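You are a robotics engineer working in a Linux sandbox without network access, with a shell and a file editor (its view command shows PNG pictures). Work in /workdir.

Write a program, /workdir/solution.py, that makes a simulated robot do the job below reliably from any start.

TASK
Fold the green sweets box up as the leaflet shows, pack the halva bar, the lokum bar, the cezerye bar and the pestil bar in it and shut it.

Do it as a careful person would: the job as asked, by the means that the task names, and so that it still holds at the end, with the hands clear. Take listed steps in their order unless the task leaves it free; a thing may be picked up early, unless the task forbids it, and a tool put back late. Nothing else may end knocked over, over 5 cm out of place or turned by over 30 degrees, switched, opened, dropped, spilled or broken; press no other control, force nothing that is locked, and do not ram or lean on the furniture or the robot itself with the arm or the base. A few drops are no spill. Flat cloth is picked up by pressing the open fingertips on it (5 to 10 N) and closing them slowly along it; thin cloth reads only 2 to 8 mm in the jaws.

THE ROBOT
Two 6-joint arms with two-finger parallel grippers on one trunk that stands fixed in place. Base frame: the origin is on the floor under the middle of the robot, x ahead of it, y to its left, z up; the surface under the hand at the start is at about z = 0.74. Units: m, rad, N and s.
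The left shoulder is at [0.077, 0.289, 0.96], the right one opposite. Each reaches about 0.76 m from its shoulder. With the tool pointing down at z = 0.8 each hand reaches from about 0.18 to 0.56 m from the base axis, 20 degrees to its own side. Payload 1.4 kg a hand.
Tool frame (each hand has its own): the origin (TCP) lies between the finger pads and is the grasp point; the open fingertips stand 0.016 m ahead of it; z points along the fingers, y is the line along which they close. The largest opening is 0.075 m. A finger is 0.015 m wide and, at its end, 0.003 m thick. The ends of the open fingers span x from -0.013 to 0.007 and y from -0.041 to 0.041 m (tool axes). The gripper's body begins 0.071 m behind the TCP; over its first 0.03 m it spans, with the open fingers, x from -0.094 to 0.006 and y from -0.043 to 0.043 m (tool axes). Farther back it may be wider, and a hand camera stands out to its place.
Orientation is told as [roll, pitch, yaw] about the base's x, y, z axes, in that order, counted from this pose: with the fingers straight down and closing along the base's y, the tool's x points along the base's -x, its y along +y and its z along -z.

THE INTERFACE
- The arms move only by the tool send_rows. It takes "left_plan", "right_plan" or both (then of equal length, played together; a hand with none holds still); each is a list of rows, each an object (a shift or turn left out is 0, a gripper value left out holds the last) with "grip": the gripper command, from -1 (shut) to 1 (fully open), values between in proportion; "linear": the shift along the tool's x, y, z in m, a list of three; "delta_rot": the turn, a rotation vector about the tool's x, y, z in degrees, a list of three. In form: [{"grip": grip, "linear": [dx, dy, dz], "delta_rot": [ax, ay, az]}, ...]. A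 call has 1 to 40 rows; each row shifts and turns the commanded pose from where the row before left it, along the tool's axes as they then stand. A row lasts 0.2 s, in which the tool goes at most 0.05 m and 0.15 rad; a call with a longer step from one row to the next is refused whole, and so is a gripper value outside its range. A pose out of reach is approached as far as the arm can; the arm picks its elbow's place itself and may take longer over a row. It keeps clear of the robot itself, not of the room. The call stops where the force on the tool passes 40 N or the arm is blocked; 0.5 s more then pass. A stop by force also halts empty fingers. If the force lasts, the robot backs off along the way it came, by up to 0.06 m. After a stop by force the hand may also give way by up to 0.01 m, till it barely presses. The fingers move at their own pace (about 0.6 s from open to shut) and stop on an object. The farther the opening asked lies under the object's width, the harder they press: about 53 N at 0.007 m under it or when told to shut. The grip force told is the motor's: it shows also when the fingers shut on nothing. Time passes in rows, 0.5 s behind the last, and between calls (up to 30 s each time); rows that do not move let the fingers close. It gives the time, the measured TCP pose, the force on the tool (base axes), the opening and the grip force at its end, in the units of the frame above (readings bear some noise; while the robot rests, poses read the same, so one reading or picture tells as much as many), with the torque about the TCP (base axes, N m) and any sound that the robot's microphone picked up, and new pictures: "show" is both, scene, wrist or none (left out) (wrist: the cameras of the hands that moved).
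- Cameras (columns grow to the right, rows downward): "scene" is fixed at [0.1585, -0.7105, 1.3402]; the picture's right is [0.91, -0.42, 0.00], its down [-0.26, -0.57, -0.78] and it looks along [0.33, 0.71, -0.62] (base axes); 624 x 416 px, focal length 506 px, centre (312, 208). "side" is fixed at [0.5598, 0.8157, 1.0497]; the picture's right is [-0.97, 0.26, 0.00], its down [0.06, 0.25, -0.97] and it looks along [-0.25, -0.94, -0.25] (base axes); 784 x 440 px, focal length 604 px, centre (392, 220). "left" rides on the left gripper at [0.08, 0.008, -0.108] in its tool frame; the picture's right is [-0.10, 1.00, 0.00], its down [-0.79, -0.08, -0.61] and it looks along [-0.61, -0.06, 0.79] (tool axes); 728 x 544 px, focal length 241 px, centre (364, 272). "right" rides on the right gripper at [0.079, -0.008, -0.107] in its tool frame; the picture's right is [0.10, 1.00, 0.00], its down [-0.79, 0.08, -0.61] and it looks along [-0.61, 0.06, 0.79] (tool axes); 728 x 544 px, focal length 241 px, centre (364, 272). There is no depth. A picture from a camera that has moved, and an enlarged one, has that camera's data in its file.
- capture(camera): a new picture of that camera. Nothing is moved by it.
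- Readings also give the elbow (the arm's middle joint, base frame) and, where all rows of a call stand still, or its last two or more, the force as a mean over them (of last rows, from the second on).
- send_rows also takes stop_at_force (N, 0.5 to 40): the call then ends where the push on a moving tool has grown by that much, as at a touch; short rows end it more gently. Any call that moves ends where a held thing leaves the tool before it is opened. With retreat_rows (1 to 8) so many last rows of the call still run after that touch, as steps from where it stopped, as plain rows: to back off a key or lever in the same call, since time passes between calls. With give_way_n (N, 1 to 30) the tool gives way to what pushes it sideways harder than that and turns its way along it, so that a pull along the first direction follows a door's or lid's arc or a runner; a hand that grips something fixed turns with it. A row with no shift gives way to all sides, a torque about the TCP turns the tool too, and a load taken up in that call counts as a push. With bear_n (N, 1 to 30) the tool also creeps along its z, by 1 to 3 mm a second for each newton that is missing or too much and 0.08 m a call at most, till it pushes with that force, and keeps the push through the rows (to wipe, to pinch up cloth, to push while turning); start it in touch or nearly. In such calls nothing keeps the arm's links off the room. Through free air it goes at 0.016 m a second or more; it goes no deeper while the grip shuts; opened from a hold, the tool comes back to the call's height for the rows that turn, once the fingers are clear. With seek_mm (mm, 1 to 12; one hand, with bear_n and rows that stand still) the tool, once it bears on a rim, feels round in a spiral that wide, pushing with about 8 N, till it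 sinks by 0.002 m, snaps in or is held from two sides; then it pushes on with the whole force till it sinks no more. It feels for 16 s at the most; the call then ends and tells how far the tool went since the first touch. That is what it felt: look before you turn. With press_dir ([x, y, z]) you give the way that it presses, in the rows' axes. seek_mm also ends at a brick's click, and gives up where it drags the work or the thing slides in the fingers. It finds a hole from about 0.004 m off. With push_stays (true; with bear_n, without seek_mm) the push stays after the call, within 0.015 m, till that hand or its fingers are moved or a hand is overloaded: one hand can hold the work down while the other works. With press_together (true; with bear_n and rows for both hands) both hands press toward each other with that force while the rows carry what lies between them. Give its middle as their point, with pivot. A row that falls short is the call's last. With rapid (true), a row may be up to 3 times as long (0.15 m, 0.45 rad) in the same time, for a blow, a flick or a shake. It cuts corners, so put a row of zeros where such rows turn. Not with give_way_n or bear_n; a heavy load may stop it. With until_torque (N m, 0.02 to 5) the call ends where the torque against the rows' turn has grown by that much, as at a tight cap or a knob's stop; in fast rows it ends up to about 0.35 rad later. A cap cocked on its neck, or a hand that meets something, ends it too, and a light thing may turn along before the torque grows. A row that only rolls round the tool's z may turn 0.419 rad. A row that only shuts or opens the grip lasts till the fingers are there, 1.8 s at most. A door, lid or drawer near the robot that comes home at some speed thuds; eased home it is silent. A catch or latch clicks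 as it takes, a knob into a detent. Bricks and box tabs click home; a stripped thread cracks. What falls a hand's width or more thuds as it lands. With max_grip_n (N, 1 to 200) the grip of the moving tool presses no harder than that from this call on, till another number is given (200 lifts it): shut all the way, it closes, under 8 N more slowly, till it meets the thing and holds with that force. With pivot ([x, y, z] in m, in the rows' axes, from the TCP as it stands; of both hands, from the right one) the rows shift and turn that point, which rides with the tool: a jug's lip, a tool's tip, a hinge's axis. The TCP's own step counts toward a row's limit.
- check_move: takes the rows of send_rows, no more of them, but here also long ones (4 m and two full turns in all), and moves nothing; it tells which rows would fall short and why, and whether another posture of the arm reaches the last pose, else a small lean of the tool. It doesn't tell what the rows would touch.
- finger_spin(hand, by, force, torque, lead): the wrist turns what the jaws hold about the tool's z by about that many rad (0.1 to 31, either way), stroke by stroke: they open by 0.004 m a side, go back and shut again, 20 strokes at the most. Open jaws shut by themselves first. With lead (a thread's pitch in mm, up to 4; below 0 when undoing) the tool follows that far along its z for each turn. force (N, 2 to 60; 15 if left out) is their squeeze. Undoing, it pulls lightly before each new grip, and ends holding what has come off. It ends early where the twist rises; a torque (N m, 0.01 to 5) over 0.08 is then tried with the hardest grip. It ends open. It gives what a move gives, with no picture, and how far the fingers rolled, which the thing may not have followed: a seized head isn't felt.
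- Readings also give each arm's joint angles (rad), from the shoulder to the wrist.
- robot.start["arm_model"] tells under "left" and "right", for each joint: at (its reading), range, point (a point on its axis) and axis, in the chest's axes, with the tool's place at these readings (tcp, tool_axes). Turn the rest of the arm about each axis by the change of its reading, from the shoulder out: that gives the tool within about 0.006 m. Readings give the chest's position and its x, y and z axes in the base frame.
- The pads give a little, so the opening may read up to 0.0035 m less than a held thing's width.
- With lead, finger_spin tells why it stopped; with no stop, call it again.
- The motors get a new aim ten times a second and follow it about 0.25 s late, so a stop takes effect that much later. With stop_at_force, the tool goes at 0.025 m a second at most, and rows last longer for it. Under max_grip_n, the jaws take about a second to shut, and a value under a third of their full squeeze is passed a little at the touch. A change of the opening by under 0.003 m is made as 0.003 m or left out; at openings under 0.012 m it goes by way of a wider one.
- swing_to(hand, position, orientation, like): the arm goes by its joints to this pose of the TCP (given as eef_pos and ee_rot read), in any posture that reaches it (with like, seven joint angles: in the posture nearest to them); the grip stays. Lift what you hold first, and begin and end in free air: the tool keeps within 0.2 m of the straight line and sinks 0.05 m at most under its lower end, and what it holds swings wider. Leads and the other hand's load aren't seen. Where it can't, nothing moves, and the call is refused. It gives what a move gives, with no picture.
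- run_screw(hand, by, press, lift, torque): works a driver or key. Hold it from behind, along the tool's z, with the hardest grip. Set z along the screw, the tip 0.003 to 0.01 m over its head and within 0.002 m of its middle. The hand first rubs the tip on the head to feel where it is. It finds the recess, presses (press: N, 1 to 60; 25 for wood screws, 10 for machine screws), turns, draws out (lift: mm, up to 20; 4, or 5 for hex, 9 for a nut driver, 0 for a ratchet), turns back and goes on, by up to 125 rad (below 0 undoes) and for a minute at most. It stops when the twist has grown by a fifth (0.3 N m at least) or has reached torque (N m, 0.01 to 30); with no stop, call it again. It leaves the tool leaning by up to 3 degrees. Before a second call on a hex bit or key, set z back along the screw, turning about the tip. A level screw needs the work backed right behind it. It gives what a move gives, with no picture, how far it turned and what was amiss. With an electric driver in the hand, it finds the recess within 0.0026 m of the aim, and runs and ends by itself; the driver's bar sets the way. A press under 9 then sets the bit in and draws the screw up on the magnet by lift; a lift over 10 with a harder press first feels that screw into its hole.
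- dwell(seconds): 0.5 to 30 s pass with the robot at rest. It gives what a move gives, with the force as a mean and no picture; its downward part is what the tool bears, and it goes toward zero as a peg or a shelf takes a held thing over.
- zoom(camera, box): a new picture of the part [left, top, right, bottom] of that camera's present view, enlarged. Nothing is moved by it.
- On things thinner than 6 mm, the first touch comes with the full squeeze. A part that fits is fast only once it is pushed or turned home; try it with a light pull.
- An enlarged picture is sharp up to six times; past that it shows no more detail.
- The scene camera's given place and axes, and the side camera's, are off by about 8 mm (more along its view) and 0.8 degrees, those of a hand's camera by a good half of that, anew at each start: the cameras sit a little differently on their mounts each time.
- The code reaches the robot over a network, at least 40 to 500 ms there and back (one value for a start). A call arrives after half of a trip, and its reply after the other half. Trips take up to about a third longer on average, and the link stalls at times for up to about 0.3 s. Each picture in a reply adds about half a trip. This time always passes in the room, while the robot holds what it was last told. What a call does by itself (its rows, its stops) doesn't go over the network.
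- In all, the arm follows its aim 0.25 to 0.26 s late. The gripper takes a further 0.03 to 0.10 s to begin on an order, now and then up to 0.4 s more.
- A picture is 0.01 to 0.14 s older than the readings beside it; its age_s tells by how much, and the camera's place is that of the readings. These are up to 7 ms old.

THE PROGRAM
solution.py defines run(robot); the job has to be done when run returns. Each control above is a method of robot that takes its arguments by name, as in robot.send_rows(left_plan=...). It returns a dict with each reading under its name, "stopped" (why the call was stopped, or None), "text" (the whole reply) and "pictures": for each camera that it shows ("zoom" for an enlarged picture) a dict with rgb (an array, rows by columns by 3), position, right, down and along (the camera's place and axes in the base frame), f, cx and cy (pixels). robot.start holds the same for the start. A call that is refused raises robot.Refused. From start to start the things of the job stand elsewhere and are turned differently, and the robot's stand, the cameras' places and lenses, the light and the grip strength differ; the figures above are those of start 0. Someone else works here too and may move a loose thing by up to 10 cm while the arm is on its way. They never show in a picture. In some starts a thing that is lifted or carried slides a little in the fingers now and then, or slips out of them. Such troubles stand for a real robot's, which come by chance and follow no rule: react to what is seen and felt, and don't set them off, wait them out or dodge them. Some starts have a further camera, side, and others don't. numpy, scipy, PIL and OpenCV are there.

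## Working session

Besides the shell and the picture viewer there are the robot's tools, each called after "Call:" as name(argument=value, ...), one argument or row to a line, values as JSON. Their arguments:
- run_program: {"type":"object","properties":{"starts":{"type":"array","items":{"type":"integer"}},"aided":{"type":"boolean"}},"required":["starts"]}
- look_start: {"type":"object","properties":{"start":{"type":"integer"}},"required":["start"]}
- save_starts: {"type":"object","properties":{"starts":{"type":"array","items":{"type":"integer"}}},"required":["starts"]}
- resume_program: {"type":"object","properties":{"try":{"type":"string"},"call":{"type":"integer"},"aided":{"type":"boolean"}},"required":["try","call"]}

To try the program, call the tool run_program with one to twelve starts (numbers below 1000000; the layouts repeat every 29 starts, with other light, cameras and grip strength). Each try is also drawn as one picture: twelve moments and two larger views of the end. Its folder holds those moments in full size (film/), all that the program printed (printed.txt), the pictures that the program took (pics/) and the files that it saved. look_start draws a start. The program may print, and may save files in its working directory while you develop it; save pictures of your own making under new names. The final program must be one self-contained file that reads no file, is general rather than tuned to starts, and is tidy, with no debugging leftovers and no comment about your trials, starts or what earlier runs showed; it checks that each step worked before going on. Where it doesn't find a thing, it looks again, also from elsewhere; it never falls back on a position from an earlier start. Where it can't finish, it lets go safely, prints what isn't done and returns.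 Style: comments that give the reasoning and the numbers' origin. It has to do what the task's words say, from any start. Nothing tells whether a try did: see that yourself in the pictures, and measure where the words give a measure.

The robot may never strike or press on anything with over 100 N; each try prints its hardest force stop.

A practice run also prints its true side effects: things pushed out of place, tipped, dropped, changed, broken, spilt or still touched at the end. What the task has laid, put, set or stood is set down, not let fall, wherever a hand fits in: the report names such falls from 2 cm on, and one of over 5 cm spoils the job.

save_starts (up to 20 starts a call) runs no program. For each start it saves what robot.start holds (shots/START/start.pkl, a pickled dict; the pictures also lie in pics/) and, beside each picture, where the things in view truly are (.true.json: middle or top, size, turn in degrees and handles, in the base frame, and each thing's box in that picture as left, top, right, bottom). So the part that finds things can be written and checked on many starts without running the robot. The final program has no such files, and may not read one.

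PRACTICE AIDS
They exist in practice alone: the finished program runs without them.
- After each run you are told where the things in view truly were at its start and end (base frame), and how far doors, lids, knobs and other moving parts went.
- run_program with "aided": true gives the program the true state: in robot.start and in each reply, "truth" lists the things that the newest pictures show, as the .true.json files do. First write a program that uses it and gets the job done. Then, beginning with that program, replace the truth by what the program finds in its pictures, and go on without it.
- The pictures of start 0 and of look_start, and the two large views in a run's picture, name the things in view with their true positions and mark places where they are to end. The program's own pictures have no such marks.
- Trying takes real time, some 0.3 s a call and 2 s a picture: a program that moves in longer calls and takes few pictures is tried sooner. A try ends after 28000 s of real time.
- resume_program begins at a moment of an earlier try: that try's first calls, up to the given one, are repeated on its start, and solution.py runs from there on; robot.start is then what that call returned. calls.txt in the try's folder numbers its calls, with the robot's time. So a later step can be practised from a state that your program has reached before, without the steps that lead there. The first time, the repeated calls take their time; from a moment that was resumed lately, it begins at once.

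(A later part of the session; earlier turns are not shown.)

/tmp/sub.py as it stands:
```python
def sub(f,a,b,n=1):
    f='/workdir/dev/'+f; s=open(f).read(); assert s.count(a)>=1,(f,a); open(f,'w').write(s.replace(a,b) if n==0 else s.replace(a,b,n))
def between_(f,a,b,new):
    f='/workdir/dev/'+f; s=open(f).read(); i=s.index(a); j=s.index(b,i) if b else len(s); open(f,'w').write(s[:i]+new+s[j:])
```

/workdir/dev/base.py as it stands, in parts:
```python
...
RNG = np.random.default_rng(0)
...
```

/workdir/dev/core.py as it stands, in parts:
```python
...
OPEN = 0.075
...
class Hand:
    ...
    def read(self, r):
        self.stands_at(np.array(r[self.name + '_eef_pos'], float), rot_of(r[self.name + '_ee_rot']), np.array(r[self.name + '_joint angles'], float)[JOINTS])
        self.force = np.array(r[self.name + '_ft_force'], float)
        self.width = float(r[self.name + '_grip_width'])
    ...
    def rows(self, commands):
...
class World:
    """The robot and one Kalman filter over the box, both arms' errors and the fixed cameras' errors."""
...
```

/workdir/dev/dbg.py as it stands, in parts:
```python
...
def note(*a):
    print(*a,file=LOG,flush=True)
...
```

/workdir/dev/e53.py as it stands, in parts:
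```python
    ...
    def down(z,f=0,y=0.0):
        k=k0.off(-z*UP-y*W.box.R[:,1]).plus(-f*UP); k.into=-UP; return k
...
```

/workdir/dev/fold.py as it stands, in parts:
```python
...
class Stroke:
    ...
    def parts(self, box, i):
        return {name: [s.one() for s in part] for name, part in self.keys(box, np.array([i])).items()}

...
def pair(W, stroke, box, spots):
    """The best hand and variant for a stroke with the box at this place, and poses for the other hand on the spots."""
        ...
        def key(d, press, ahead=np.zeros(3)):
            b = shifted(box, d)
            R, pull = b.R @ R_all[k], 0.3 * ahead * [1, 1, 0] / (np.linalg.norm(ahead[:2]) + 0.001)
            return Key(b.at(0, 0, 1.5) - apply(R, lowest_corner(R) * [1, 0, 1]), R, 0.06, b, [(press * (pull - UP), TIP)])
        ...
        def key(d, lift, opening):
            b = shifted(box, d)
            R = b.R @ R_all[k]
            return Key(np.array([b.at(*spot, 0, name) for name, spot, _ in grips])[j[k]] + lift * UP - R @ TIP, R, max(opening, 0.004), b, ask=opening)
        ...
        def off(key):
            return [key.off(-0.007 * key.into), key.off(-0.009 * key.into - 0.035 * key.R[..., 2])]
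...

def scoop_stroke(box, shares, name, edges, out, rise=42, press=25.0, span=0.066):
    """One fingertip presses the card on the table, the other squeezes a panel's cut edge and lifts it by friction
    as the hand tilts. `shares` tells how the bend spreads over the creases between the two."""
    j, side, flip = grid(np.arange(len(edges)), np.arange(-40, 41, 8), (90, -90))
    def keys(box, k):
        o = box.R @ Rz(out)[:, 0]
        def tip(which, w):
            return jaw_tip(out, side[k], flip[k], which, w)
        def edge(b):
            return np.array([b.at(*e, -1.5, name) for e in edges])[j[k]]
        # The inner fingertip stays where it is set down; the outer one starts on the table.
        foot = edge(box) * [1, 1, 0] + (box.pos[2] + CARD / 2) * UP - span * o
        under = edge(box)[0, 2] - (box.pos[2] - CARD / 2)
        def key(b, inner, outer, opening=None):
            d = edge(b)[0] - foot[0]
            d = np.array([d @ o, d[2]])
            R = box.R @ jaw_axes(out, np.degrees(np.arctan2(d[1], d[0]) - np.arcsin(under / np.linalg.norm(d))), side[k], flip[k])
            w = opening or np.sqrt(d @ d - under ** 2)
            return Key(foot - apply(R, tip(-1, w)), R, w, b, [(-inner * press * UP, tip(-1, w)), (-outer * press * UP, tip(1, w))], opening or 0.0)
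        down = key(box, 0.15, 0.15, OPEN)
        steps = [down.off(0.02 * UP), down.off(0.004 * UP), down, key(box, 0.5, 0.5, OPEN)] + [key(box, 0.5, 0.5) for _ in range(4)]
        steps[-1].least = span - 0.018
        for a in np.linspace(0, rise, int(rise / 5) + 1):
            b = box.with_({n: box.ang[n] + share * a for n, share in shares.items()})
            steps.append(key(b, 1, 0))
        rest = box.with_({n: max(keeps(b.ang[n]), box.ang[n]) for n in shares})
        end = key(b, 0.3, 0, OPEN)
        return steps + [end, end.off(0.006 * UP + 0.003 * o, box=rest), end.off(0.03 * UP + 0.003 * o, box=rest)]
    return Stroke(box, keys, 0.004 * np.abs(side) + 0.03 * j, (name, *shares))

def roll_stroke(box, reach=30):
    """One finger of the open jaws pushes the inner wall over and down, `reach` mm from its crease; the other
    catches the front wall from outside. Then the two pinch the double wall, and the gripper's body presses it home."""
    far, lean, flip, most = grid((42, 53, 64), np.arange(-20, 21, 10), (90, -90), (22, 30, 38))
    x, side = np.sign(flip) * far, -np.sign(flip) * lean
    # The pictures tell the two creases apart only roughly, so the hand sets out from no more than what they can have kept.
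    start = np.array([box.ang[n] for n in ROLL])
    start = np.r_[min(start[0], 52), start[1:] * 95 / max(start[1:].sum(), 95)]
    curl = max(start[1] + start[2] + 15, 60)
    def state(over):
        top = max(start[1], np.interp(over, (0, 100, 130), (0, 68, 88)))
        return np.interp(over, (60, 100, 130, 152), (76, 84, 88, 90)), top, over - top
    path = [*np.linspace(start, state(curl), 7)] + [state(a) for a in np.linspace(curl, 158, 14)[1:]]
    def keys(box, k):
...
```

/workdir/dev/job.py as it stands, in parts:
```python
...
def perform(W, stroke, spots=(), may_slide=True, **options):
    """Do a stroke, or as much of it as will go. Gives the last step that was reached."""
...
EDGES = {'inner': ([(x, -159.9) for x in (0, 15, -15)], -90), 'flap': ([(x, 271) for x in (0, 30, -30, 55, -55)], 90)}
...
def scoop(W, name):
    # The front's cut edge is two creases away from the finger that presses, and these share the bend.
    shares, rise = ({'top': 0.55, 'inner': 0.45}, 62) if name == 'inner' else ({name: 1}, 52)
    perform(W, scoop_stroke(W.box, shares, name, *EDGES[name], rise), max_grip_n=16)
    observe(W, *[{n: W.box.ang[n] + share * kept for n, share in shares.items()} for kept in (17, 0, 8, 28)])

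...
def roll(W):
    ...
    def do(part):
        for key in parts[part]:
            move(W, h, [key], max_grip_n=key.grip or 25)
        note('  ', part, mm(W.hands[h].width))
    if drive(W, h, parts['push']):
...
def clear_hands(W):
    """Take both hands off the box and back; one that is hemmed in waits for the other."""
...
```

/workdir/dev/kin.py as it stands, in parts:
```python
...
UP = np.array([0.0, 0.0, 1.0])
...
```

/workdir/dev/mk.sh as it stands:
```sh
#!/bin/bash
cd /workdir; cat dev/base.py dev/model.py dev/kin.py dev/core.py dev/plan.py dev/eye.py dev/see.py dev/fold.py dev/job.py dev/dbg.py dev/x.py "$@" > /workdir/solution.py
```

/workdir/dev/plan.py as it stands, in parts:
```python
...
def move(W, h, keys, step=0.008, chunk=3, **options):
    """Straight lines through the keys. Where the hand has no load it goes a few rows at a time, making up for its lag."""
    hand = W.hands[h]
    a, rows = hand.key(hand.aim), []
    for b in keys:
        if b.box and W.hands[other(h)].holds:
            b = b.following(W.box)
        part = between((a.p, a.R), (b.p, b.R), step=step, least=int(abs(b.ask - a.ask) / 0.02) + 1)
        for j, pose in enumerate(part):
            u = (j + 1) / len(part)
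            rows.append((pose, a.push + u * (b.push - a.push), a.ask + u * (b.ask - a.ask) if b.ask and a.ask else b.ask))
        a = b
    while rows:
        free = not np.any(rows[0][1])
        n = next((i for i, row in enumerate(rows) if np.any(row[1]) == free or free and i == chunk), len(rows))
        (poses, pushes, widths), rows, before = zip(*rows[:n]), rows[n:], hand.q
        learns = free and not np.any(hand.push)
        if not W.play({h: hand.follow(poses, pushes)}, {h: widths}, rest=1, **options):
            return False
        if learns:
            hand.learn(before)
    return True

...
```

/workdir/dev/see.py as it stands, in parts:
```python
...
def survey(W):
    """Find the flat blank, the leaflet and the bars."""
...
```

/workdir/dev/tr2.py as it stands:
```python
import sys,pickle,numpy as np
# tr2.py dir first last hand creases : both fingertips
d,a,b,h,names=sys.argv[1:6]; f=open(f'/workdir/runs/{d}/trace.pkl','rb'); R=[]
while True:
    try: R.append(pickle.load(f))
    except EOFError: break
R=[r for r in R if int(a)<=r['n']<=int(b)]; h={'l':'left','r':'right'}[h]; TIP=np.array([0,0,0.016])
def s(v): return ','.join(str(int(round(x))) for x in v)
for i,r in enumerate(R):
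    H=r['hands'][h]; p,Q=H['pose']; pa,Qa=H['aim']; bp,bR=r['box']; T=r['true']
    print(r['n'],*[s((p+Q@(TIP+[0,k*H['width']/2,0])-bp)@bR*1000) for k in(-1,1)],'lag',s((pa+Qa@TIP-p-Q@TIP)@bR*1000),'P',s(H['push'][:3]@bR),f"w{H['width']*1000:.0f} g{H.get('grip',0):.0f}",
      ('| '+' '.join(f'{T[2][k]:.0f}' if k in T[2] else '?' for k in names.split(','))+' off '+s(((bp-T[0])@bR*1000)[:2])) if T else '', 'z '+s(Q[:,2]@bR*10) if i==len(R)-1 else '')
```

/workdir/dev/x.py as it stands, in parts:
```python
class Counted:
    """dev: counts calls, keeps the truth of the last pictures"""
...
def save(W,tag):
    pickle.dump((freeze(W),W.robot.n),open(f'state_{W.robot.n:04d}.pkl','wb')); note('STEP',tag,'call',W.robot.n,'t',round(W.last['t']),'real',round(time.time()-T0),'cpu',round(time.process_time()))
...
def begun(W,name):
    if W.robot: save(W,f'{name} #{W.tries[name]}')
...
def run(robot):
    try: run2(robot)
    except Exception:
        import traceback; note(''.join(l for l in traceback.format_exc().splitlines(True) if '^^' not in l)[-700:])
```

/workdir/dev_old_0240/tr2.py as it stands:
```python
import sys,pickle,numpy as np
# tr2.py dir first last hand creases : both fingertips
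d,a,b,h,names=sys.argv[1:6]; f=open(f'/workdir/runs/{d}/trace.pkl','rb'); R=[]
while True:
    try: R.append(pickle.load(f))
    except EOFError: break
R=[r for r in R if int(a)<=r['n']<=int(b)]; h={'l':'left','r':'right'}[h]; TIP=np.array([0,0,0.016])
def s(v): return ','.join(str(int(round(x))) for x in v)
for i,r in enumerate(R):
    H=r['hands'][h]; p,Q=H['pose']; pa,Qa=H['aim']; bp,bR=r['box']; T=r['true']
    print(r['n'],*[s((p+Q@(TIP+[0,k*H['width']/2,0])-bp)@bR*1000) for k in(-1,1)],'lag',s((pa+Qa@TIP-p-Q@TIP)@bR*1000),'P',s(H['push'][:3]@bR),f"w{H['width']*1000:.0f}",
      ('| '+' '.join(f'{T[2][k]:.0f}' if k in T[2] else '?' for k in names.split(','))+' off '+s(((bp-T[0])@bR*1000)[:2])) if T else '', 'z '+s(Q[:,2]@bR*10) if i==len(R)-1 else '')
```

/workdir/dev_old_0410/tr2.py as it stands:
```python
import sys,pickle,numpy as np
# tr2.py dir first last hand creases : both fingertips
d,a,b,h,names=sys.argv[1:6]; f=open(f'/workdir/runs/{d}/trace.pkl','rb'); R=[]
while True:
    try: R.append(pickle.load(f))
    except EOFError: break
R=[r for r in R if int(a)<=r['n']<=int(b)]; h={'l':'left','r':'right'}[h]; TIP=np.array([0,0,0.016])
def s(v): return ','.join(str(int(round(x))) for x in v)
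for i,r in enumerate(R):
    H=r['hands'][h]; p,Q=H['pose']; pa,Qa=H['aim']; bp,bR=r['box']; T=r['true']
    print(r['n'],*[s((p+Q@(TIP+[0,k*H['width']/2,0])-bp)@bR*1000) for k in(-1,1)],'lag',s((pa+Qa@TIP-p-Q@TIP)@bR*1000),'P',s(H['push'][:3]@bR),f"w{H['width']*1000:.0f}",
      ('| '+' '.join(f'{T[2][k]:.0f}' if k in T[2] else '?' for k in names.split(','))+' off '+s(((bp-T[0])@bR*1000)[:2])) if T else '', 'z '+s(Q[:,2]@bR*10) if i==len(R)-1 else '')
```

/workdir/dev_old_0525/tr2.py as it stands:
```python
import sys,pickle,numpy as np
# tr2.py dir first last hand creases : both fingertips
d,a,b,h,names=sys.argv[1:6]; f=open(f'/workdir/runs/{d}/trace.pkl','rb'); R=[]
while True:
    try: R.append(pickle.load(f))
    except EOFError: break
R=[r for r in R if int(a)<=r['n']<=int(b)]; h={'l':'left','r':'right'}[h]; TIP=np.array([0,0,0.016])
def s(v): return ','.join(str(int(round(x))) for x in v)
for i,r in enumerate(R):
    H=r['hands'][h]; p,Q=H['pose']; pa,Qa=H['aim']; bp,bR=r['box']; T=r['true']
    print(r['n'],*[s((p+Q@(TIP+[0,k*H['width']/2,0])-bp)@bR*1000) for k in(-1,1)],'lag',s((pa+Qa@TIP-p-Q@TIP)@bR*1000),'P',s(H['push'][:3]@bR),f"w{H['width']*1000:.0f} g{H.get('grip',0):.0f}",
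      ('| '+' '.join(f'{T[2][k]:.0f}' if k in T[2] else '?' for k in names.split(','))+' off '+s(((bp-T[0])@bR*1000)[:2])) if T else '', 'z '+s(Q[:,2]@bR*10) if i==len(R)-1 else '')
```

```bash
cd /workdir; cat runs/092_start7/log.txt | cut -c1-160; python3 dev/tr2.py 092_start7 545 655 r front,top,inner | cut -d' ' -f1-13
```

```text
STEP roll #1 call 520 t 924 real 1 cpu 0
READY right 52 1.02
look 526 l 168/201 off [10.0, -2.0, 1.0] 0 top 25/38 inner 12/2
look 529 r 166/199 off [9.0, 0.0, 1.0] 0 top 31/38 inner 7/2
STOP stopped in row 2 (right hand): the held thing left the tool; the comma [[-0.2, 1.3, 3.2], [0.8, -1.0, 2.2]]
STOP stopped in row 3 (right hand): the held thing left the tool; the comma [[-0.5, 1.1, 3.4], [0.6, 1.8, 0.4]]
STOP stopped in row 2 (right hand): the held thing left the tool; the comma [[-1.1, 1.8, 4.1], [0.6, 1.0, 1.4]]
STOP stopped in row 2 (right hand): the held thing left the tool; the comma [[-0.7, 1.0, 3.8], [-0.1, 0.9, 0.4]]
   pinch 20.0
   unbend 61.8
   leave 71.1
CLICKS 0
look 578 lrss 521/744 off [9.0, 0.0, 1.0] 0 top 23/29 inner 63/58 fear- 92/89
  now [421.0, -180.0] -3 front 55 top 23 inner 63 side+ 83 fear+ 89 bear+ 90 side- 85 fear- 92 bear- 88
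STEP roll #2 call 581 t 1014 real 120 cpu 4
READY right 52 0.99
look 584 r 129/169 off [9.0, -0.0, 1.0] 0 fear- 92/89
STOP stopped in row 2 (right hand): the held thing left the tool; the comma [[-1.7, 0.9, 3.9], [0.3, -1.3, 1.6]]
   pinch 8.8
SOUND 626 ['heard: click, click']
   press 69.7
   leave 69.7
CLICKS 2
  SEARCH same 0.67 0.69
look 637 lrss 513/769 off [9.0, -0.0, 1.0] 0 fear- 86/90
  now [427.0, -176.0] -1 front 87 top 92 inner 87 side+ 90 fear+ 96 bear+ 91 side- 89 fear- 86 bear- 89
STEP seat #0 call 640 t 1096 real 236 cpu 10
READY right 1252 1.12
look 645 r 151/185 off [9.0, 0.0, 1.0] 0 top 88/92 inner 90/87
  SEARCH same 0.69 0.69
look 654 lrss 774/1118 off [9.0, 1.0, 2.0] 0 
  now [427.0, -176.0] -1 front 89 top 90 inner 89 side+ 90 fear+ 95 bear+ 92 side- 90 fear- 85 bear- 89
STEP end call 657 t 1131 real 270 cpu 18
545 -52,-78,20 -52,-35,45 lag -1,0,-1 P -1,0,-3 w51 g2 | 90 86 10
546 -52,-75,17 -52,-34,41 lag -1,0,-2 P -1,0,-3 w48 g1 | 91 90 11
547 -52,-71,16 -52,-34,37 lag -1,0,-2 P -1,-1,-4 w42 g2 | 91 98 12
548 -55,-68,17 -55,-37,30 lag 0,2,-2 P 0,0,-5 w34 g3 | 91 98 27
549 -54,-70,17 -54,-39,31 lag 0,2,-2 P 0,0,-5 w34 g4 | 91 98 26
550 -54,-70,15 -55,-39,25 lag -1,3,1 P 0,0,-5 w32 g2 | 90 97 38
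551 -52,-72,15 -52,-41,26 lag 0,3,0 P 0,0,-5 w32 g2 | 89 97 38
552 -54,-68,15 -54,-40,22 lag 0,2,0 P 0,0,-5 w29 g3 | 89 98 44
553 -53,-70,15 -53,-42,23 lag 0,2,0 P 0,0,-5 w29 g3 | 89 98 44
554 -52,-70,15 -52,-45,18 lag -1,2,2 P 0,0,-5 w25 g4 | 89 98 51
555 -55,-67,15 -55,-47,17 lag 0,2,1 P 0,0,-5 w21 g10 | 89 98 60
556 -53,-69,16 -53,-49,17 lag 0,2,1 P 0,0,-5 w21 g9 | 89 98 60
557 -53,-69,17 -54,-49,18 lag 1,0,0 P 0,0,0 w20 g26 | 89 97 62
558 -53,-69,20 -53,-49,21 lag 1,-4,-2 P 0,0,0 w20 g26 | 89 96 62
559 -53,-69,21 -53,-49,21 lag 0,-5,-3 P 0,0,0 w20 g27 | 89 95 64
560 -53,-67,20 -53,-44,20 lag 0,0,0 P 0,2,0 w24 g4 | 90 95 58
561 -54,-67,21 -54,-27,22 lag 1,-1,0 P 0,2,0 w40 g3 | 90 83 49
562 -54,-68,23 -54,-19,23 lag 1,0,1 P 0,2,0 w50 g12 | 88 69 46
563 -54,-67,26 -53,-7,26 lag 1,-1,2 P 0,2,0 w60 g1 | 89 56 35
564 -54,-67,26 -54,-7,26 lag 1,-1,3 P 0,2,0 w60 g2 | 89 56 35
565 -54,-71,28 -54,-24,26 lag 1,8,3 P 0,0,0 w46 g36 | 82 16 87
566 -54,-74,27 -54,-29,26 lag 1,9,3 P 0,0,0 w45 g39 | 79 8 99
567 -55,-72,28 -54,-28,26 lag 2,6,3 P 0,0,0 w45 g39 | 79 8 99
568 -54,-76,27 -54,-32,20 lag 2,6,5 P 0,0,0 w45 g38 | 81 11 100
569 -54,-77,28 -54,-33,17 lag 1,7,3 P 0,0,0 w45 g39 | 82 16 100
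570 -54,-77,29 -54,-35,15 lag 1,6,2 P 0,0,0 w45 g38 | 84 18 100
571 -54,-76,30 -54,-33,16 lag 1,4,1 P 0,0,0 w45 g39 | 84 18 100
572 -53,-79,33 -55,-19,16 lag 1,5,-2 P 0,0,0 w62 g2 | 80 28 58
573 -54,-76,33 -54,-17,17 lag 1,5,-2 P 0,0,0 w62 g1 | 82 28 58
574 -53,-75,31 -54,-14,23 lag 1,6,-1 P 0,0,0 w62 g1 | 80 28 58
575 -54,-70,46 -54,-8,46 lag 1,2,4 P 0,0,0 w62 g0 | 84 28 58
576 -50,-72,72 -49,-4,74 lag -3,-9,-2 P 0,0,0 w68 g0 | 52 29 58
577 -51,-87,85 -51,-16,85 lag -2,-2,0 P 0,0,0 w71 g0 | 52 29 58
582 -49,-75,85 -49,-27,85 lag -2,-1,-1 P 0,0,0 w48 g0 | 52 29 58
583 -41,-137,74 -41,-95,99 lag -7,-1,-1 P 0,0,0 w48 g0 | 52 29 58
585 -49,-127,59 -50,-86,83 lag -1,-3,0 P 0,0,0 w48 g0 | 52 29 58
586 -52,-118,44 -52,-76,68 lag -1,-4,2 P 0,0,0 w48 g0 | 52 29 58
587 -51,-121,46 -51,-79,70 lag -2,1,0 P 0,0,0 w48 g0 | 52 29 58
588 -52,-122,47 -52,-80,71 lag 0,1,-2 P 0,0,0 w48 g0 | 52 29 58
589 -51,-119,46 -51,-78,71 lag -2,-2,-1 P 0,0,0 w48 g0 | 52 29 58
590 -51,-115,40 -51,-74,65 lag -2,-2,1 P 0,1,-1 w48 g0 | 52 32 58
591 -52,-108,38 -52,-66,62 lag -1,-1,1 P 0,1,-1 w48 g0 | 55 38 59
592 -52,-99,38 -53,-58,62 lag 0,-2,-1 P 0,0,-1 w48 g0 | 60 40 59
593 -52,-95,34 -53,-54,58 lag 0,0,1 P 0,0,-1 w48 g0 | 61 43 62
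594 -52,-89,30 -52,-46,55 lag 0,0,1 P 0,0,-1 w51 g0 | 66 45 64
595 -53,-83,26 -53,-40,52 lag 0,-1,0 P 0,0,-1 w51 g0 | 73 45 64
596 -53,-81,22 -53,-34,49 lag 0,0,-1 P 0,-1,-1 w54 g1 | 77 45 64
597 -53,-79,20 -53,-35,46 lag 0,0,-1 P 0,-1,-2 w51 g1 | 78 46 66
598 -53,-77,17 -53,-35,41 lag 0,1,0 P -1,-1,-2 w48 g1 | 77 48 70
599 -53,-75,17 -53,-36,40 lag 0,1,-2 P -1,-1,-2 w45 g1 | 78 48 71
600 -56,-71,19 -55,-33,41 lag 0,1,-6 P -1,-1,-3 w44 g7 | 78 46 73
601 -56,-71,19 -56,-33,41 lag 0,1,-6 P -1,-1,-3 w44 g6 | 78 46 73
602 -55,-71,18 -55,-34,39 lag 2,-1,-4 P 0,-1,-4 w43 g5 | 78 46 73
603 -56,-71,17 -55,-34,39 lag 2,-1,-4 P 0,-1,-4 w43 g5 | 78 46 73
604 -55,-71,17 -55,-34,39 lag 2,-1,-4 P 0,-1,-5 w43 g5 | 78 46 73
605 -55,-71,17 -55,-34,39 lag 2,-1,-4 P 0,-1,-5 w43 g5 | 78 46 73
606 -55,-70,20 -55,-35,38 lag 2,-1,-6 P 0,0,-5 w40 g18 | 80 32 88
607 -49,-69,18 -50,-36,31 lag -4,0,-2 P 0,0,-5 w36 g1 | 82 51 81
608 -49,-68,16 -49,-37,27 lag -4,0,0 P 0,0,-5 w33 g1 | 84 53 85
609 -49,-68,15 -49,-39,24 lag -4,0,1 P 0,0,-5 w30 g1 | 85 54 90
610 -49,-68,14 -49,-39,22 lag -4,-1,1 P 0,0,-5 w30 g1 | 86 56 89
611 -47,-69,15 -47,-43,20 lag -6,2,1 P 0,0,-5 w26 g1 | 87 58 92
612 -46,-70,15 -47,-45,19 lag -6,2,1 P 0,0,-5 w26 g1 | 87 60 92
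613 -46,-69,14 -46,-48,16 lag -6,2,3 P 0,0,-5 w22 g2 | 88 64 95
614 -46,-69,12 -46,-48,14 lag -6,1,4 P 0,0,-5 w22 g1 | 88 67 94
615 -48,-66,12 -48,-55,13 lag -5,2,5 P 0,0,-2 w11 g17 | 90 70 107
616 -49,-65,14 -49,-56,14 lag -4,1,5 P 0,0,0 w9 g24 | 90 72 108
617 -48,-65,17 -48,-56,16 lag -5,-2,1 P 0,0,0 w9 g25 | 90 72 108
618 -50,-65,19 -50,-56,18 lag -3,-3,-1 P 0,0,0 w9 g24 | 90 73 107
619 -51,-66,18 -51,-58,18 lag -2,-2,0 P 0,0,0 w9 g25 | 90 73 107
620 -49,-64,16 -49,-56,16 lag -4,-4,1 P 0,0,0 w9 g25 | 90 73 108
621 -48,-65,20 -48,-56,19 lag -6,-3,-2 P 0,0,0 w9 g25 | 90 73 107
622 -48,-66,19 -49,-57,19 lag -4,-2,-3 P 0,0,-4 w9 g25 | 90 73 107
623 -48,-66,19 -49,-57,18 lag -5,-2,-6 P 0,0,-9 w9 g24 | 90 73 107
624 -49,-66,18 -49,-57,18 lag -4,-2,-7 P 0,0,-14 w9 g24 | 90 73 107
625 -50,-67,16 -50,-58,15 lag -3,-1,-6 P 0,0,-20 w9 g25 | 90 74 106
626 -50,-73,15 -50,-55,14 lag -3,0,-5 P 0,0,-20 w18 g0 | 90 90 90
627 -52,-74,12 -52,-56,11 lag -1,1,-2 P 0,0,-26 w18 g0 | 90 91 88
628 -52,-74,11 -53,-56,10 lag 0,1,-1 P 0,0,-31 w18 g0 | 90 92 87
629 -50,-73,16 -50,-56,15 lag -3,1,-6 P 0,0,-12 w18 g0 | 90 92 87
630 -48,-74,17 -49,-56,16 lag -5,1,-6 P 0,0,-2 w18 g1 | 89 92 87
631 -49,-76,17 -49,-55,16 lag -4,1,-6 P 0,0,0 w21 g0 | 89 92 87
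632 -51,-87,18 -51,-42,16 lag -3,0,-5 P 0,0,0 w45 g0 | 89 92 87
633 -56,-97,28 -56,-27,24 lag 3,-2,-5 P 0,0,0 w70 g0 | 89 92 87
634 -59,-98,49 -59,-29,45 lag 7,1,-2 P 0,0,0 w70 g0 | 89 92 87
635 -52,-93,68 -51,-23,66 lag -1,0,-2 P 0,0,0 w70 g0 | 89 92 87
636 -52,-89,86 -51,-19,86 lag -1,1,-1 P 0,0,0 w70 g0 | 89 92 87
641 -55,-95,86 -52,-25,86 lag -1,0,-1 P 0,0,0 w70 g0 | 89 92 87
642 -55,-95,86 -52,-25,86 lag -1,0,-1 P 0,0,0 w70 g0 | 89 92 87
643 -53,-59,86 -53,-59,86 lag -1,-1,-1 P 0,0,0 w0 g37 | 89 92 87
644 -1,-61,78 -1,-61,78 lag -1,0,-1 P 0,0,0 w0 g37 | 89 92 87
646 -4,-63,59 -4,-63,59 lag 4,2,3 P 0,0,0 w0 g37 | 89 92 87
647 -2,-62,51 -2,-62,51 lag 2,1,4 P 0,0,0 w0 g37 | 89 92 87
648 -1,-62,52 -1,-62,52 lag 1,0,2 P 0,0,0 w0 g37 | 89 92 87
649 -2,-62,56 -2,-62,56 lag 2,0,-2 P 0,0,0 w0 g37 | 89 92 87
650 0,-61,56 0,-61,56 lag -1,-1,-1 P 0,0,0 w0 g37 | 89 92 87
651 0,-62,47 0,-62,47 lag 0,0,0 P 0,0,-2 w0 g37 | 89 93 86
652 -5,-64,67 -5,-64,67 lag 5,2,-2 P 0,0,0 w0 g37 | 89 93 86
653 -5,-63,78 -5,-63,78 lag 5,1,0 P 0,0,0 w0 g37 | 89 93 86
```

```bash
cd /workdir; cat dev/sc.py; python3 dev/sc.py '089*' 'side|wing|flap' | cut -c1-220 | head -50
```

```text
import sys,pickle,numpy as np,re,glob
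TIP=np.array([0,0,0.016]); rows=[]
for d in sorted(glob.glob('/workdir/runs/'+sys.argv[1])):
    try: f=open(d+'/trace.pkl','rb')
    except: continue
    R=[]
    while True:
        try: R.append(pickle.load(f))
        except EOFError: break
    st=[(m[0],int(m[1])) for m in re.findall(r'STEP (.*) call (\d+)',open(d+'/log.txt').read())]
    for (nm,a),(_,b) in zip(st,st[1:]):
        if 'edge' not in nm or not re.search(sys.argv[2],nm): continue
        name=nm.split()[0]; S=[r for r in R if a<r['n']<=b]
        A=lambda q: (q['true'][2].get(name,np.nan)+(q['true'][2].get('top',np.nan) if name=='inner' else 0)) if q['true'] else np.nan
        J=[(j,h) for j,r in enumerate(S) for h,H in r['hands'].items() if H['push'][2]<-20 and H['width']>0.03]
        if not J: continue
        j,h=J[0]; r=S[j]; H=r['hands'][h]
        p,Q=H['pose']; bp,bR=r['box']; o=bR@np.array({'side+':(1,0,0),'wing+':(1,0,0),'side-':(-1,0,0),'wing-':(-1,0,0),'flap':(0,1,0),'inner':(0,-1,0)}[name])
        s=np.sign(Q[:,1]@o); tilt=np.degrees(np.arcsin(s*Q[2,1])); lean=np.degrees(np.arcsin(Q[2,0]))
        skew=np.degrees(np.arcsin(np.cross(o,s*Q[:,1])[2]))
        end=[A(q) for q in S if not np.isnan(A(q))]
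        rad=np.degrees(np.arccos(abs(o[:2]@(p[:2]-[0.06,0.3 if h=='left' else -0.3]))/np.linalg.norm(p[:2]-[0.06,0.3 if h=='left' else -0.3])))
        sl=(r["true"][0]-S[j-1]["true"][0])@o*1000 if r['true'] and S[j-1]['true'] else np.nan
        rows.append((end[-1],d[-2:].strip('t'),name,h[0],f'a0 {A(S[j-1]):.0f} {"S" if len(J)>1 else "-"} lean {lean:.0f} tilt {tilt:.1f} sk {skew:.0f} w{H["width"]*1000:.0f} g{H.get("grip",0):.0f} a1 {A(r):.1f} rad {rad:.0f} sl {sl:.0f}'))
for r in sorted(rows,key=lambda r:np.nan_to_num(r[0],nan=99)): print(f'{r[0]:.0f}',*r[1:])
0 55 side+ l a0 0 S lean -23 tilt -2.4 sk 0 w65 g10 a1 0.1 rad 57 sl 1
1 55 side- r a0 0 - lean -29 tilt -1.1 sk -0 w64 g14 a1 0.8 rad 57 sl 2
2 55 side+ l a0 0 - lean -23 tilt -1.8 sk 1 w58 g14 a1 1.2 rad 57 sl 5
3 43 side+ r a0 0 - lean -23 tilt -2.6 sk -0 w59 g13 a1 0.5 rad 35 sl 2
5 38 side- r a0 6 S lean -1 tilt -2.1 sk 0 w57 g19 a1 6.9 rad 7 sl 2
5 43 side+ r a0 5 - lean -32 tilt -1.3 sk -1 w44 g12 a1 8.4 rad 36 sl 3
5 43 side+ r a0 3 - lean -32 tilt -1.2 sk -0 w44 g12 a1 6.9 rad 35 sl 3
5 43 side+ r a0 5 - lean -32 tilt -1.6 sk -1 w46 g12 a1 8.8 rad 35 sl 3
5 43 side+ r a0 5 - lean -32 tilt -1.4 sk -1 w46 g13 a1 8.1 rad 35 sl 4
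6 38 side- r a0 0 S lean -0 tilt -2.3 sk 0 w59 g14 a1 0.6 rad 6 sl 1
6 43 side+ r a0 5 - lean -24 tilt -1.6 sk -0 w47 g12 a1 7.5 rad 32 sl 3
6 57 side+ l a0 0 S lean -23 tilt -2.8 sk 0 w62 g13 a1 0.2 rad 43 sl 4
6 38 side- r a0 6 - lean -1 tilt -2.3 sk -0 w58 g20 a1 6.3 rad 6 sl 1
7 36 side+ r a0 0 S lean -1 tilt -2.3 sk -0 w63 g15 a1 0.5 rad 5 sl 1
7 38 side- r a0 5 - lean -1 tilt -2.5 sk -0 w61 g18 a1 6.7 rad 9 sl 3
7 38 side- r a0 7 - lean -0 tilt -2.6 sk -0 w75 g0 a1 6.7 rad 13 sl 0
7 36 side+ r a0 8 - lean -0 tilt -2.5 sk 0 w61 g20 a1 8.5 rad 6 sl 3
8 36 side+ r a0 7 - lean 7 tilt -1.1 sk -0 w55 g14 a1 8.6 rad 5 sl 5
10 55 side- r a0 1 S lean -29 tilt -0.8 sk 0 w60 g18 a1 2.1 rad 57 sl 4
10 46 side+ l a0 0 S lean -8 tilt -2.2 sk -0 w60 g16 a1 0.6 rad 39 sl 4
10 48 side+ l a0 0 - lean -40 tilt -2.9 sk 0 w60 g13 a1 0.0 rad 54 sl 4
10 57 side+ l a0 6 - lean -24 tilt -2.4 sk 0 w55 g14 a1 7.3 rad 44 sl 4
12 52 side- l a0 0 S lean -1 tilt -2.4 sk -0 w65 g16 a1 0.6 rad 34 sl 2
13 46 side- l a0 0 S lean 1 tilt -1.9 sk -0 w64 g12 a1 0.0 rad 58 sl 2
14 38 side- r a0 7 - lean -8 tilt -0.8 sk 0 w51 g12 a1 10.4 rad 13 sl 3
14 55 side+ l a0 2 S lean -23 tilt -0.8 sk 1 w50 g13 a1 5.0 rad 57 sl 5
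15 51 side- l a0 0 S lean -1 tilt -2.5 sk -0 w66 g14 a1 0.2 rad 53 sl 2
15 36 side+ r a0 7 - lean -16 tilt -1.1 sk 0 w53 g13 a1 10.1 rad 6 sl 4
15 52 side+ l a0 0 - lean 8 tilt -1.4 sk -0 w60 g11 a1 0.0 rad 60 sl 3
15 39 side+ r a0 0 - lean -0 tilt -2.3 sk -0 w58 g15 a1 0.4 rad 27 sl 2
16 38 side+ r a0 0 - lean 16 tilt -1.7 sk 0 w62 g13 a1 0.0 rad 29 sl 4
16 29 side+ r a0 0 - lean -8 tilt -2.4 sk 0 w62 g14 a1 0.7 rad 14 sl 2
17 55 side- r a0 10 - lean -21 tilt -0.7 sk 0 w59 g15 a1 11.1 rad 57 sl 2
17 31 side+ r a0 0 - lean -1 tilt -2.6 sk 0 w65 g15 a1 0.4 rad 48 sl 2
17 43 side- r a0 0 - lean -14 tilt -1.8 sk 0 w63 g14 a1 0.2 rad 63 sl 3
17 48 flap l a0 0 - lean -13 tilt -0.9 sk -0 w64 g15 a1 0.9 rad 51 sl 3
18 48 side- l a0 0 - lean -28 tilt -0.7 sk 0 w65 g14 a1 0.0 rad 76 sl 2
18 51 side+ l a0 0 - lean 15 tilt -1.3 sk -0 w64 g15 a1 0.0 rad 85 sl 5
18 36 side- r a0 0 - lean -1 tilt -1.0 sk 0 w64 g15 a1 1.0 rad 13 sl 2
18 39 side- l a0 0 S lean -5 tilt -1.8 sk -0 w62 g13 a1 0.0 rad 74 sl 4
18 57 side- l a0 0 - lean -38 tilt -0.2 sk 0 w65 g13 a1 0.8 rad 32 sl 2
19 31 side- r a0 0 S lean 8 tilt -1.5 sk -0 w62 g10 a1 0.0 rad 82 sl 4
19 48 wing+ l a0 0 - lean -16 tilt -2.4 sk -0 w66 g15 a1 1.0 rad 36 sl 3
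19 29 side- r a0 0 - lean 24 tilt -0.6 sk 0 w63 g14 a1 0.3 rad 21 sl 5
20 48 wing- l a0 0 S lean 0 tilt -1.6 sk 0 w64 g14 a1 0.4 rad 57 sl 1
```

```bash
cd /workdir; for s in 38 36 57 51; do grep 'STEP side.* edge\|STEP side' runs/089_start$s/log.txt | head -7 | cut -d' ' -f2-7 | tr '\n' ';'; echo; done; python3 - <<'E'
import re,subprocess
for s,nm,k in ((38,'side- edge',0),(36,'side+ edge',0),(57,'side+ edge',0),(51,'side- edge',0)):
    st=[(m[0],int(m[1])) for m in re.findall(r'STEP (.*) call (\d+)',open(f'/workdir/runs/089_start{s}/log.txt').read())]
    i=[j for j,x in enumerate(st) if x[0].startswith(nm)][k]
    h='r' if s in(38,36) else 'l'
    o=subprocess.run(['python3','dev/tr2.py',f'089_start{s}',str(st[i][1]),str(st[i+1][1]),h,nm.split()[0]],capture_output=True,text=True).stdout
    print(s,nm); print('\n'.join(l for l in o.split('\n') if l and 'P 0,0,0' not in l))
E
```

```text
side- edge #1 call 12 t;side- edge #2 call 34 t;side- edge #3 call 50 t;side- edge #4 call 71 t;side- edge #5 call 84 t;side- edge #6 call 99 t;side- #1 call 111 t 205;
side- edge #1 call 12 t;side- #1 call 24 t 44;side- #2 call 64 t 112;side- #3 call 92 t 152;side+ edge #1 call 119 t;side+ edge #2 call 143 t;side+ edge #3 call 158 t;
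side- edge #1 call 12 t;side- #1 call 25 t 47;side+ edge #1 call 75 t;side+ edge #2 call 122 t;side+ #1 call 135 t 227;side+ upright #1 call 387 t;
side- edge #1 call 12 t;side- #1 call 31 t 51;side- #2 call 79 t 124;side+ edge #1 call 110 t;side+ #1 call 126 t 201;side+ #2 call 191 t 311;side+ upright #1 call 454 t;
38 side- edge
20 -138,-2,-5 -79,-2,-3 lag 0,2,4 P 0,0,-25 w59 g14 | 1 off 0,5 
21 -140,-1,0 -81,-1,-2 lag 2,0,3 P 0,0,-25 w59 g13 | 5 off 0,5 
22 -138,-1,6 -80,-1,-2 lag 1,1,4 P 0,0,-25 w58 g15 | 15 off 0,5 
23 -114,-2,6 -83,-2,-2 lag -8,2,8 P 0,0,-25 w33 g0 | 6 off 0,5 
24 -93,-3,1 -82,-3,-2 lag -17,2,14 P 0,0,-25 w11 g0 | 6 off 1,6 
25 -82,-4,-3 -82,-4,-3 lag -20,3,20 P 0,0,-25 w0 g12 | 6 off 2,6 
26 -87,-2,1 -87,-2,1 lag 2,-1,0 P 0,0,-6 w0 g12 | 6 off 2,6 
36 side+ edge
129 77,-3,-1 140,-3,-3 lag 0,3,2 P 0,0,-25 w63 g15 | 0 off 7,2 
130 79,-2,0 142,-3,2 lag -2,2,1 P 0,0,-25 w63 g14 | 6 off 7,2 
131 77,-2,0 138,-3,9 lag 0,2,2 P 0,0,-25 w62 g11 | 16 off 7,2 
132 82,-3,1 117,-3,10 lag 7,3,5 P 0,0,-25 w36 g0 | 7 off 6,3 
133 81,-4,-1 92,-4,3 lag 18,4,12 P 0,0,-25 w12 g0 | 7 off 5,4 
134 80,-4,-1 80,-4,-1 lag 22,4,18 P 0,0,-25 w0 g2 | 7 off 4,4 
135 86,-3,2 86,-3,2 lag -1,0,0 P 0,0,-6 w0 g2 | 7 off 4,4 
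57 side+ edge
76 -1,-4,4 -1,-4,4 lag -15,-8,4 P 0,0,-14 w0 g40 | 0 off -3,0 
108 77,23,-1 139,24,-4 lag 1,-4,6 P 0,0,-25 w62 g13 | 0 off -7,3 
109 78,23,-2 140,24,-2 lag -1,-3,5 P 0,0,-25 w62 g13 | 4 off -7,4 
110 79,24,-2 137,24,6 lag 0,-5,7 P 0,0,-25 w58 g10 | 15 off -7,4 
111 84,24,-3 133,24,11 lag -3,-4,8 P 0,0,-25 w51 g9 | 23 off -7,4 
112 89,27,-3 100,27,1 lag 9,-8,17 P 0,0,-25 w12 g0 | 6 off -4,2 
113 87,27,-3 87,27,-3 lag 14,-7,22 P 0,0,-25 w0 g2 | 6 off -6,2 
114 91,22,1 91,22,1 lag -1,3,0 P 0,0,-6 w0 g2 | 6 off -6,2 
51 side- edge
19 -77,1,2 -143,1,-1 lag 1,-1,-1 P 0,0,-25 w66 g14 | 0 off -8,5 
20 -77,2,2 -143,2,3 lag 3,-1,-1 P 0,0,-25 w66 g13 | 6 off -8,5 
21 -77,2,2 -141,2,11 lag 1,-2,-1 P 0,0,-25 w65 g13 | 16 off -8,5 
22 -75,2,2 -137,2,18 lag 0,-2,0 P 0,0,-25 w64 g14 | 27 off -8,5 
23 -81,2,2 -133,2,24 lag 2,-2,1 P 0,0,-25 w56 g8 | 36 off -8,5 
24 -88,3,2 -120,2,20 lag 2,-2,6 P 0,0,-25 w36 g0 | 15 off -11,5 
25 -86,4,3 -146,3,46 lag 10,-3,-2 P 0,0,-8 w74 g0 | 15 off -15,5 
```

```bash
cd /workdir; python3 - <<'E'
exec(open('/tmp/sub.py').read())
# grip carried by keys
sub('plan.py','''a.ask + u * (b.ask - a.ask) if b.ask and a.ask else b.ask))''','''a.ask + u * (b.ask - a.ask) if b.ask and a.ask else b.ask, b.grip))''')
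sub('plan.py','''        free = not np.any(rows[0][1])
        n = next((i for i, row in enumerate(rows) if np.any(row[1]) == free or free and i == chunk), len(rows))
        (poses, pushes, widths), rows, before = zip(*rows[:n]), rows[n:], hand.q
        learns = free and not np.any(hand.push)
''','''        free, grip = not np.any(rows[0][1]), rows[0][3]
        n = next((i for i, row in enumerate(rows) if np.any(row[1]) == free or row[3] != grip or free and i == chunk), len(rows))
        (poses, pushes, widths, _), rows, before = zip(*rows[:n]), rows[n:], hand.q
        learns = free and not np.any(hand.push)
        if grip:
            options['max_grip_n'] = grip
''')
sub('fold.py','rise=42, press=25.0, span=0.066):','rise=42, press=25.0, grip=24, span=0.066):')
sub('fold.py','''            steps.append(key(b, 1, 0))
''','''            steps.append(key(b, 1, 0))
            steps[-1].grip = grip if a else None
''')
sub('job.py','''perform(W, scoop_stroke(W.box, shares, name, *EDGES[name], rise), max_grip_n=16)''','''press, grip = ((27, 21), (30, 26))[RNG.integers(2)]; note('PARAM', press, grip)
    perform(W, scoop_stroke(W.box, shares, name, *EDGES[name], rise, press, grip), max_grip_n=13)''')
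sub('fold.py','''        down = key(box, 0.15, 0.15, OPEN)
        steps = [down.off(0.02 * UP), down.off(0.004 * UP), down, key(box, 0.5, 0.5, OPEN)] + [key(box, 0.5, 0.5) for _ in range(4)]
        steps[-1].least = span - 0.018
''','''        down = key(box, 0.15, 0.15, OPEN)
        steps = [down.off(0.02 * UP), down.off(0.004 * UP), down, key(box, 0.5, 0.5, OPEN)] + [key(box, 0.5, 0.5) for _ in range(4)]
        steps[-1].least = span - 0.02
        steps += [key(box, 0.75, 0.25)]
''')
# roll: reach and split
sub('fold.py','def roll_stroke(box, reach=30):','def roll_stroke(box, reach=26):')
sub('fold.py','''        top = max(start[1], np.interp(over, (0, 100, 130), (0, 68, 88)))
        return np.interp(over, (60, 100, 130, 152), (76, 84, 88, 90)), top, over - top
''','''        # A crease that has not been bent far yet is much stiffer than one that has.
        top = min(start[1] + (over - start[1:].sum()) * np.interp(start[2], (15, 40), (0.75, 0.5)), 90)
        return np.interp(over, (60, 100, 130, 152), (74, 80, 86, 90)), top, over - top
''')
sub('job.py','''        for key in parts[part]:
            move(W, h, [key], max_grip_n=key.grip or 25)
''','''        for key in parts[part]:
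            move(W, h, [key])
''')
E
grep -n "def scoop_stroke" -A34 dev/fold.py
cat > dev/e58.py <<'E'
def run2(robot):
    W=World(Counted(robot)); survey(W)
    for name in 'side+','side-','inner','flap','wing+','wing-':
        st=scoop_stroke(W.box,{name:1},name,*EDGES[name],52,30)
        if pair(W,st,W.box,())[0]<0.56: note('skip',name); continue
        W.tries[name+' edge']+=1; begun(W,name+' edge')
        try: scoop(W,name)
        except Trouble as e: note('TROUBLE',e); clear_hands(W)
    save(W,'end')
E
dev/mk.sh dev/e58.py
```

```text
353:def scoop_stroke(box, shares, name, edges, out, rise=42, press=25.0, grip=24, span=0.066):
354-    """One fingertip presses the card on the table, the other squeezes a panel's cut edge and lifts it by friction
355-    as the hand tilts. `shares` tells how the bend spreads over the creases between the two."""
356-    j, side, flip = grid(np.arange(len(edges)), np.arange(-40, 41, 8), (90, -90))
357-    def keys(box, k):
358-        o = box.R @ Rz(out)[:, 0]
359-        def tip(which, w):
360-            return jaw_tip(out, side[k], flip[k], which, w)
361-        def edge(b):
362-            return np.array([b.at(*e, -1.5, name) for e in edges])[j[k]]
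363-        # The inner fingertip stays where it is set down; the outer one starts on the table.
364-        foot = edge(box) * [1, 1, 0] + (box.pos[2] + CARD / 2) * UP - span * o
365-        under = edge(box)[0, 2] - (box.pos[2] - CARD / 2)
366-        def key(b, inner, outer, opening=None):
367-            d = edge(b)[0] - foot[0]
368-            d = np.array([d @ o, d[2]])
369-            R = box.R @ jaw_axes(out, np.degrees(np.arctan2(d[1], d[0]) - np.arcsin(under / np.linalg.norm(d))), side[k], flip[k])
370-            w = opening or np.sqrt(d @ d - under ** 2)
371-            return Key(foot - apply(R, tip(-1, w)), R, w, b, [(-inner * press * UP, tip(-1, w)), (-outer * press * UP, tip(1, w))], opening or 0.0)
372-        down = key(box, 0.15, 0.15, OPEN)
373-        steps = [down.off(0.02 * UP), down.off(0.004 * UP), down, key(box, 0.5, 0.5, OPEN)] + [key(box, 0.5, 0.5) for _ in range(4)]
374-        steps[-1].least = span - 0.02
375-        steps += [key(box, 0.75, 0.25)]
376-        for a in np.linspace(0, rise, int(rise / 5) + 1):
377-            b = box.with_({n: box.ang[n] + share * a for n, share in shares.items()})
378-            steps.append(key(b, 1, 0))
379-            steps[-1].grip = grip if a else None
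380-        rest = box.with_({n: max(keeps(b.ang[n]), box.ang[n]) for n in shares})
381-        end = key(b, 0.3, 0, OPEN)
382-        return steps + [end, end.off(0.006 * UP + 0.003 * o, box=rest), end.off(0.03 * UP + 0.003 * o, box=rest)]
383-    return Stroke(box, keys, 0.004 * np.abs(side) + 0.03 * j, (name, *shares))
384-
385-def roll_stroke(box, reach=26):
386-    """One finger of the open jaws pushes the inner wall over and down, `reach` mm from its crease; the other
387-    catches the front wall from outside. Then the two pinch the double wall, and the gripper's body presses it home."""
```

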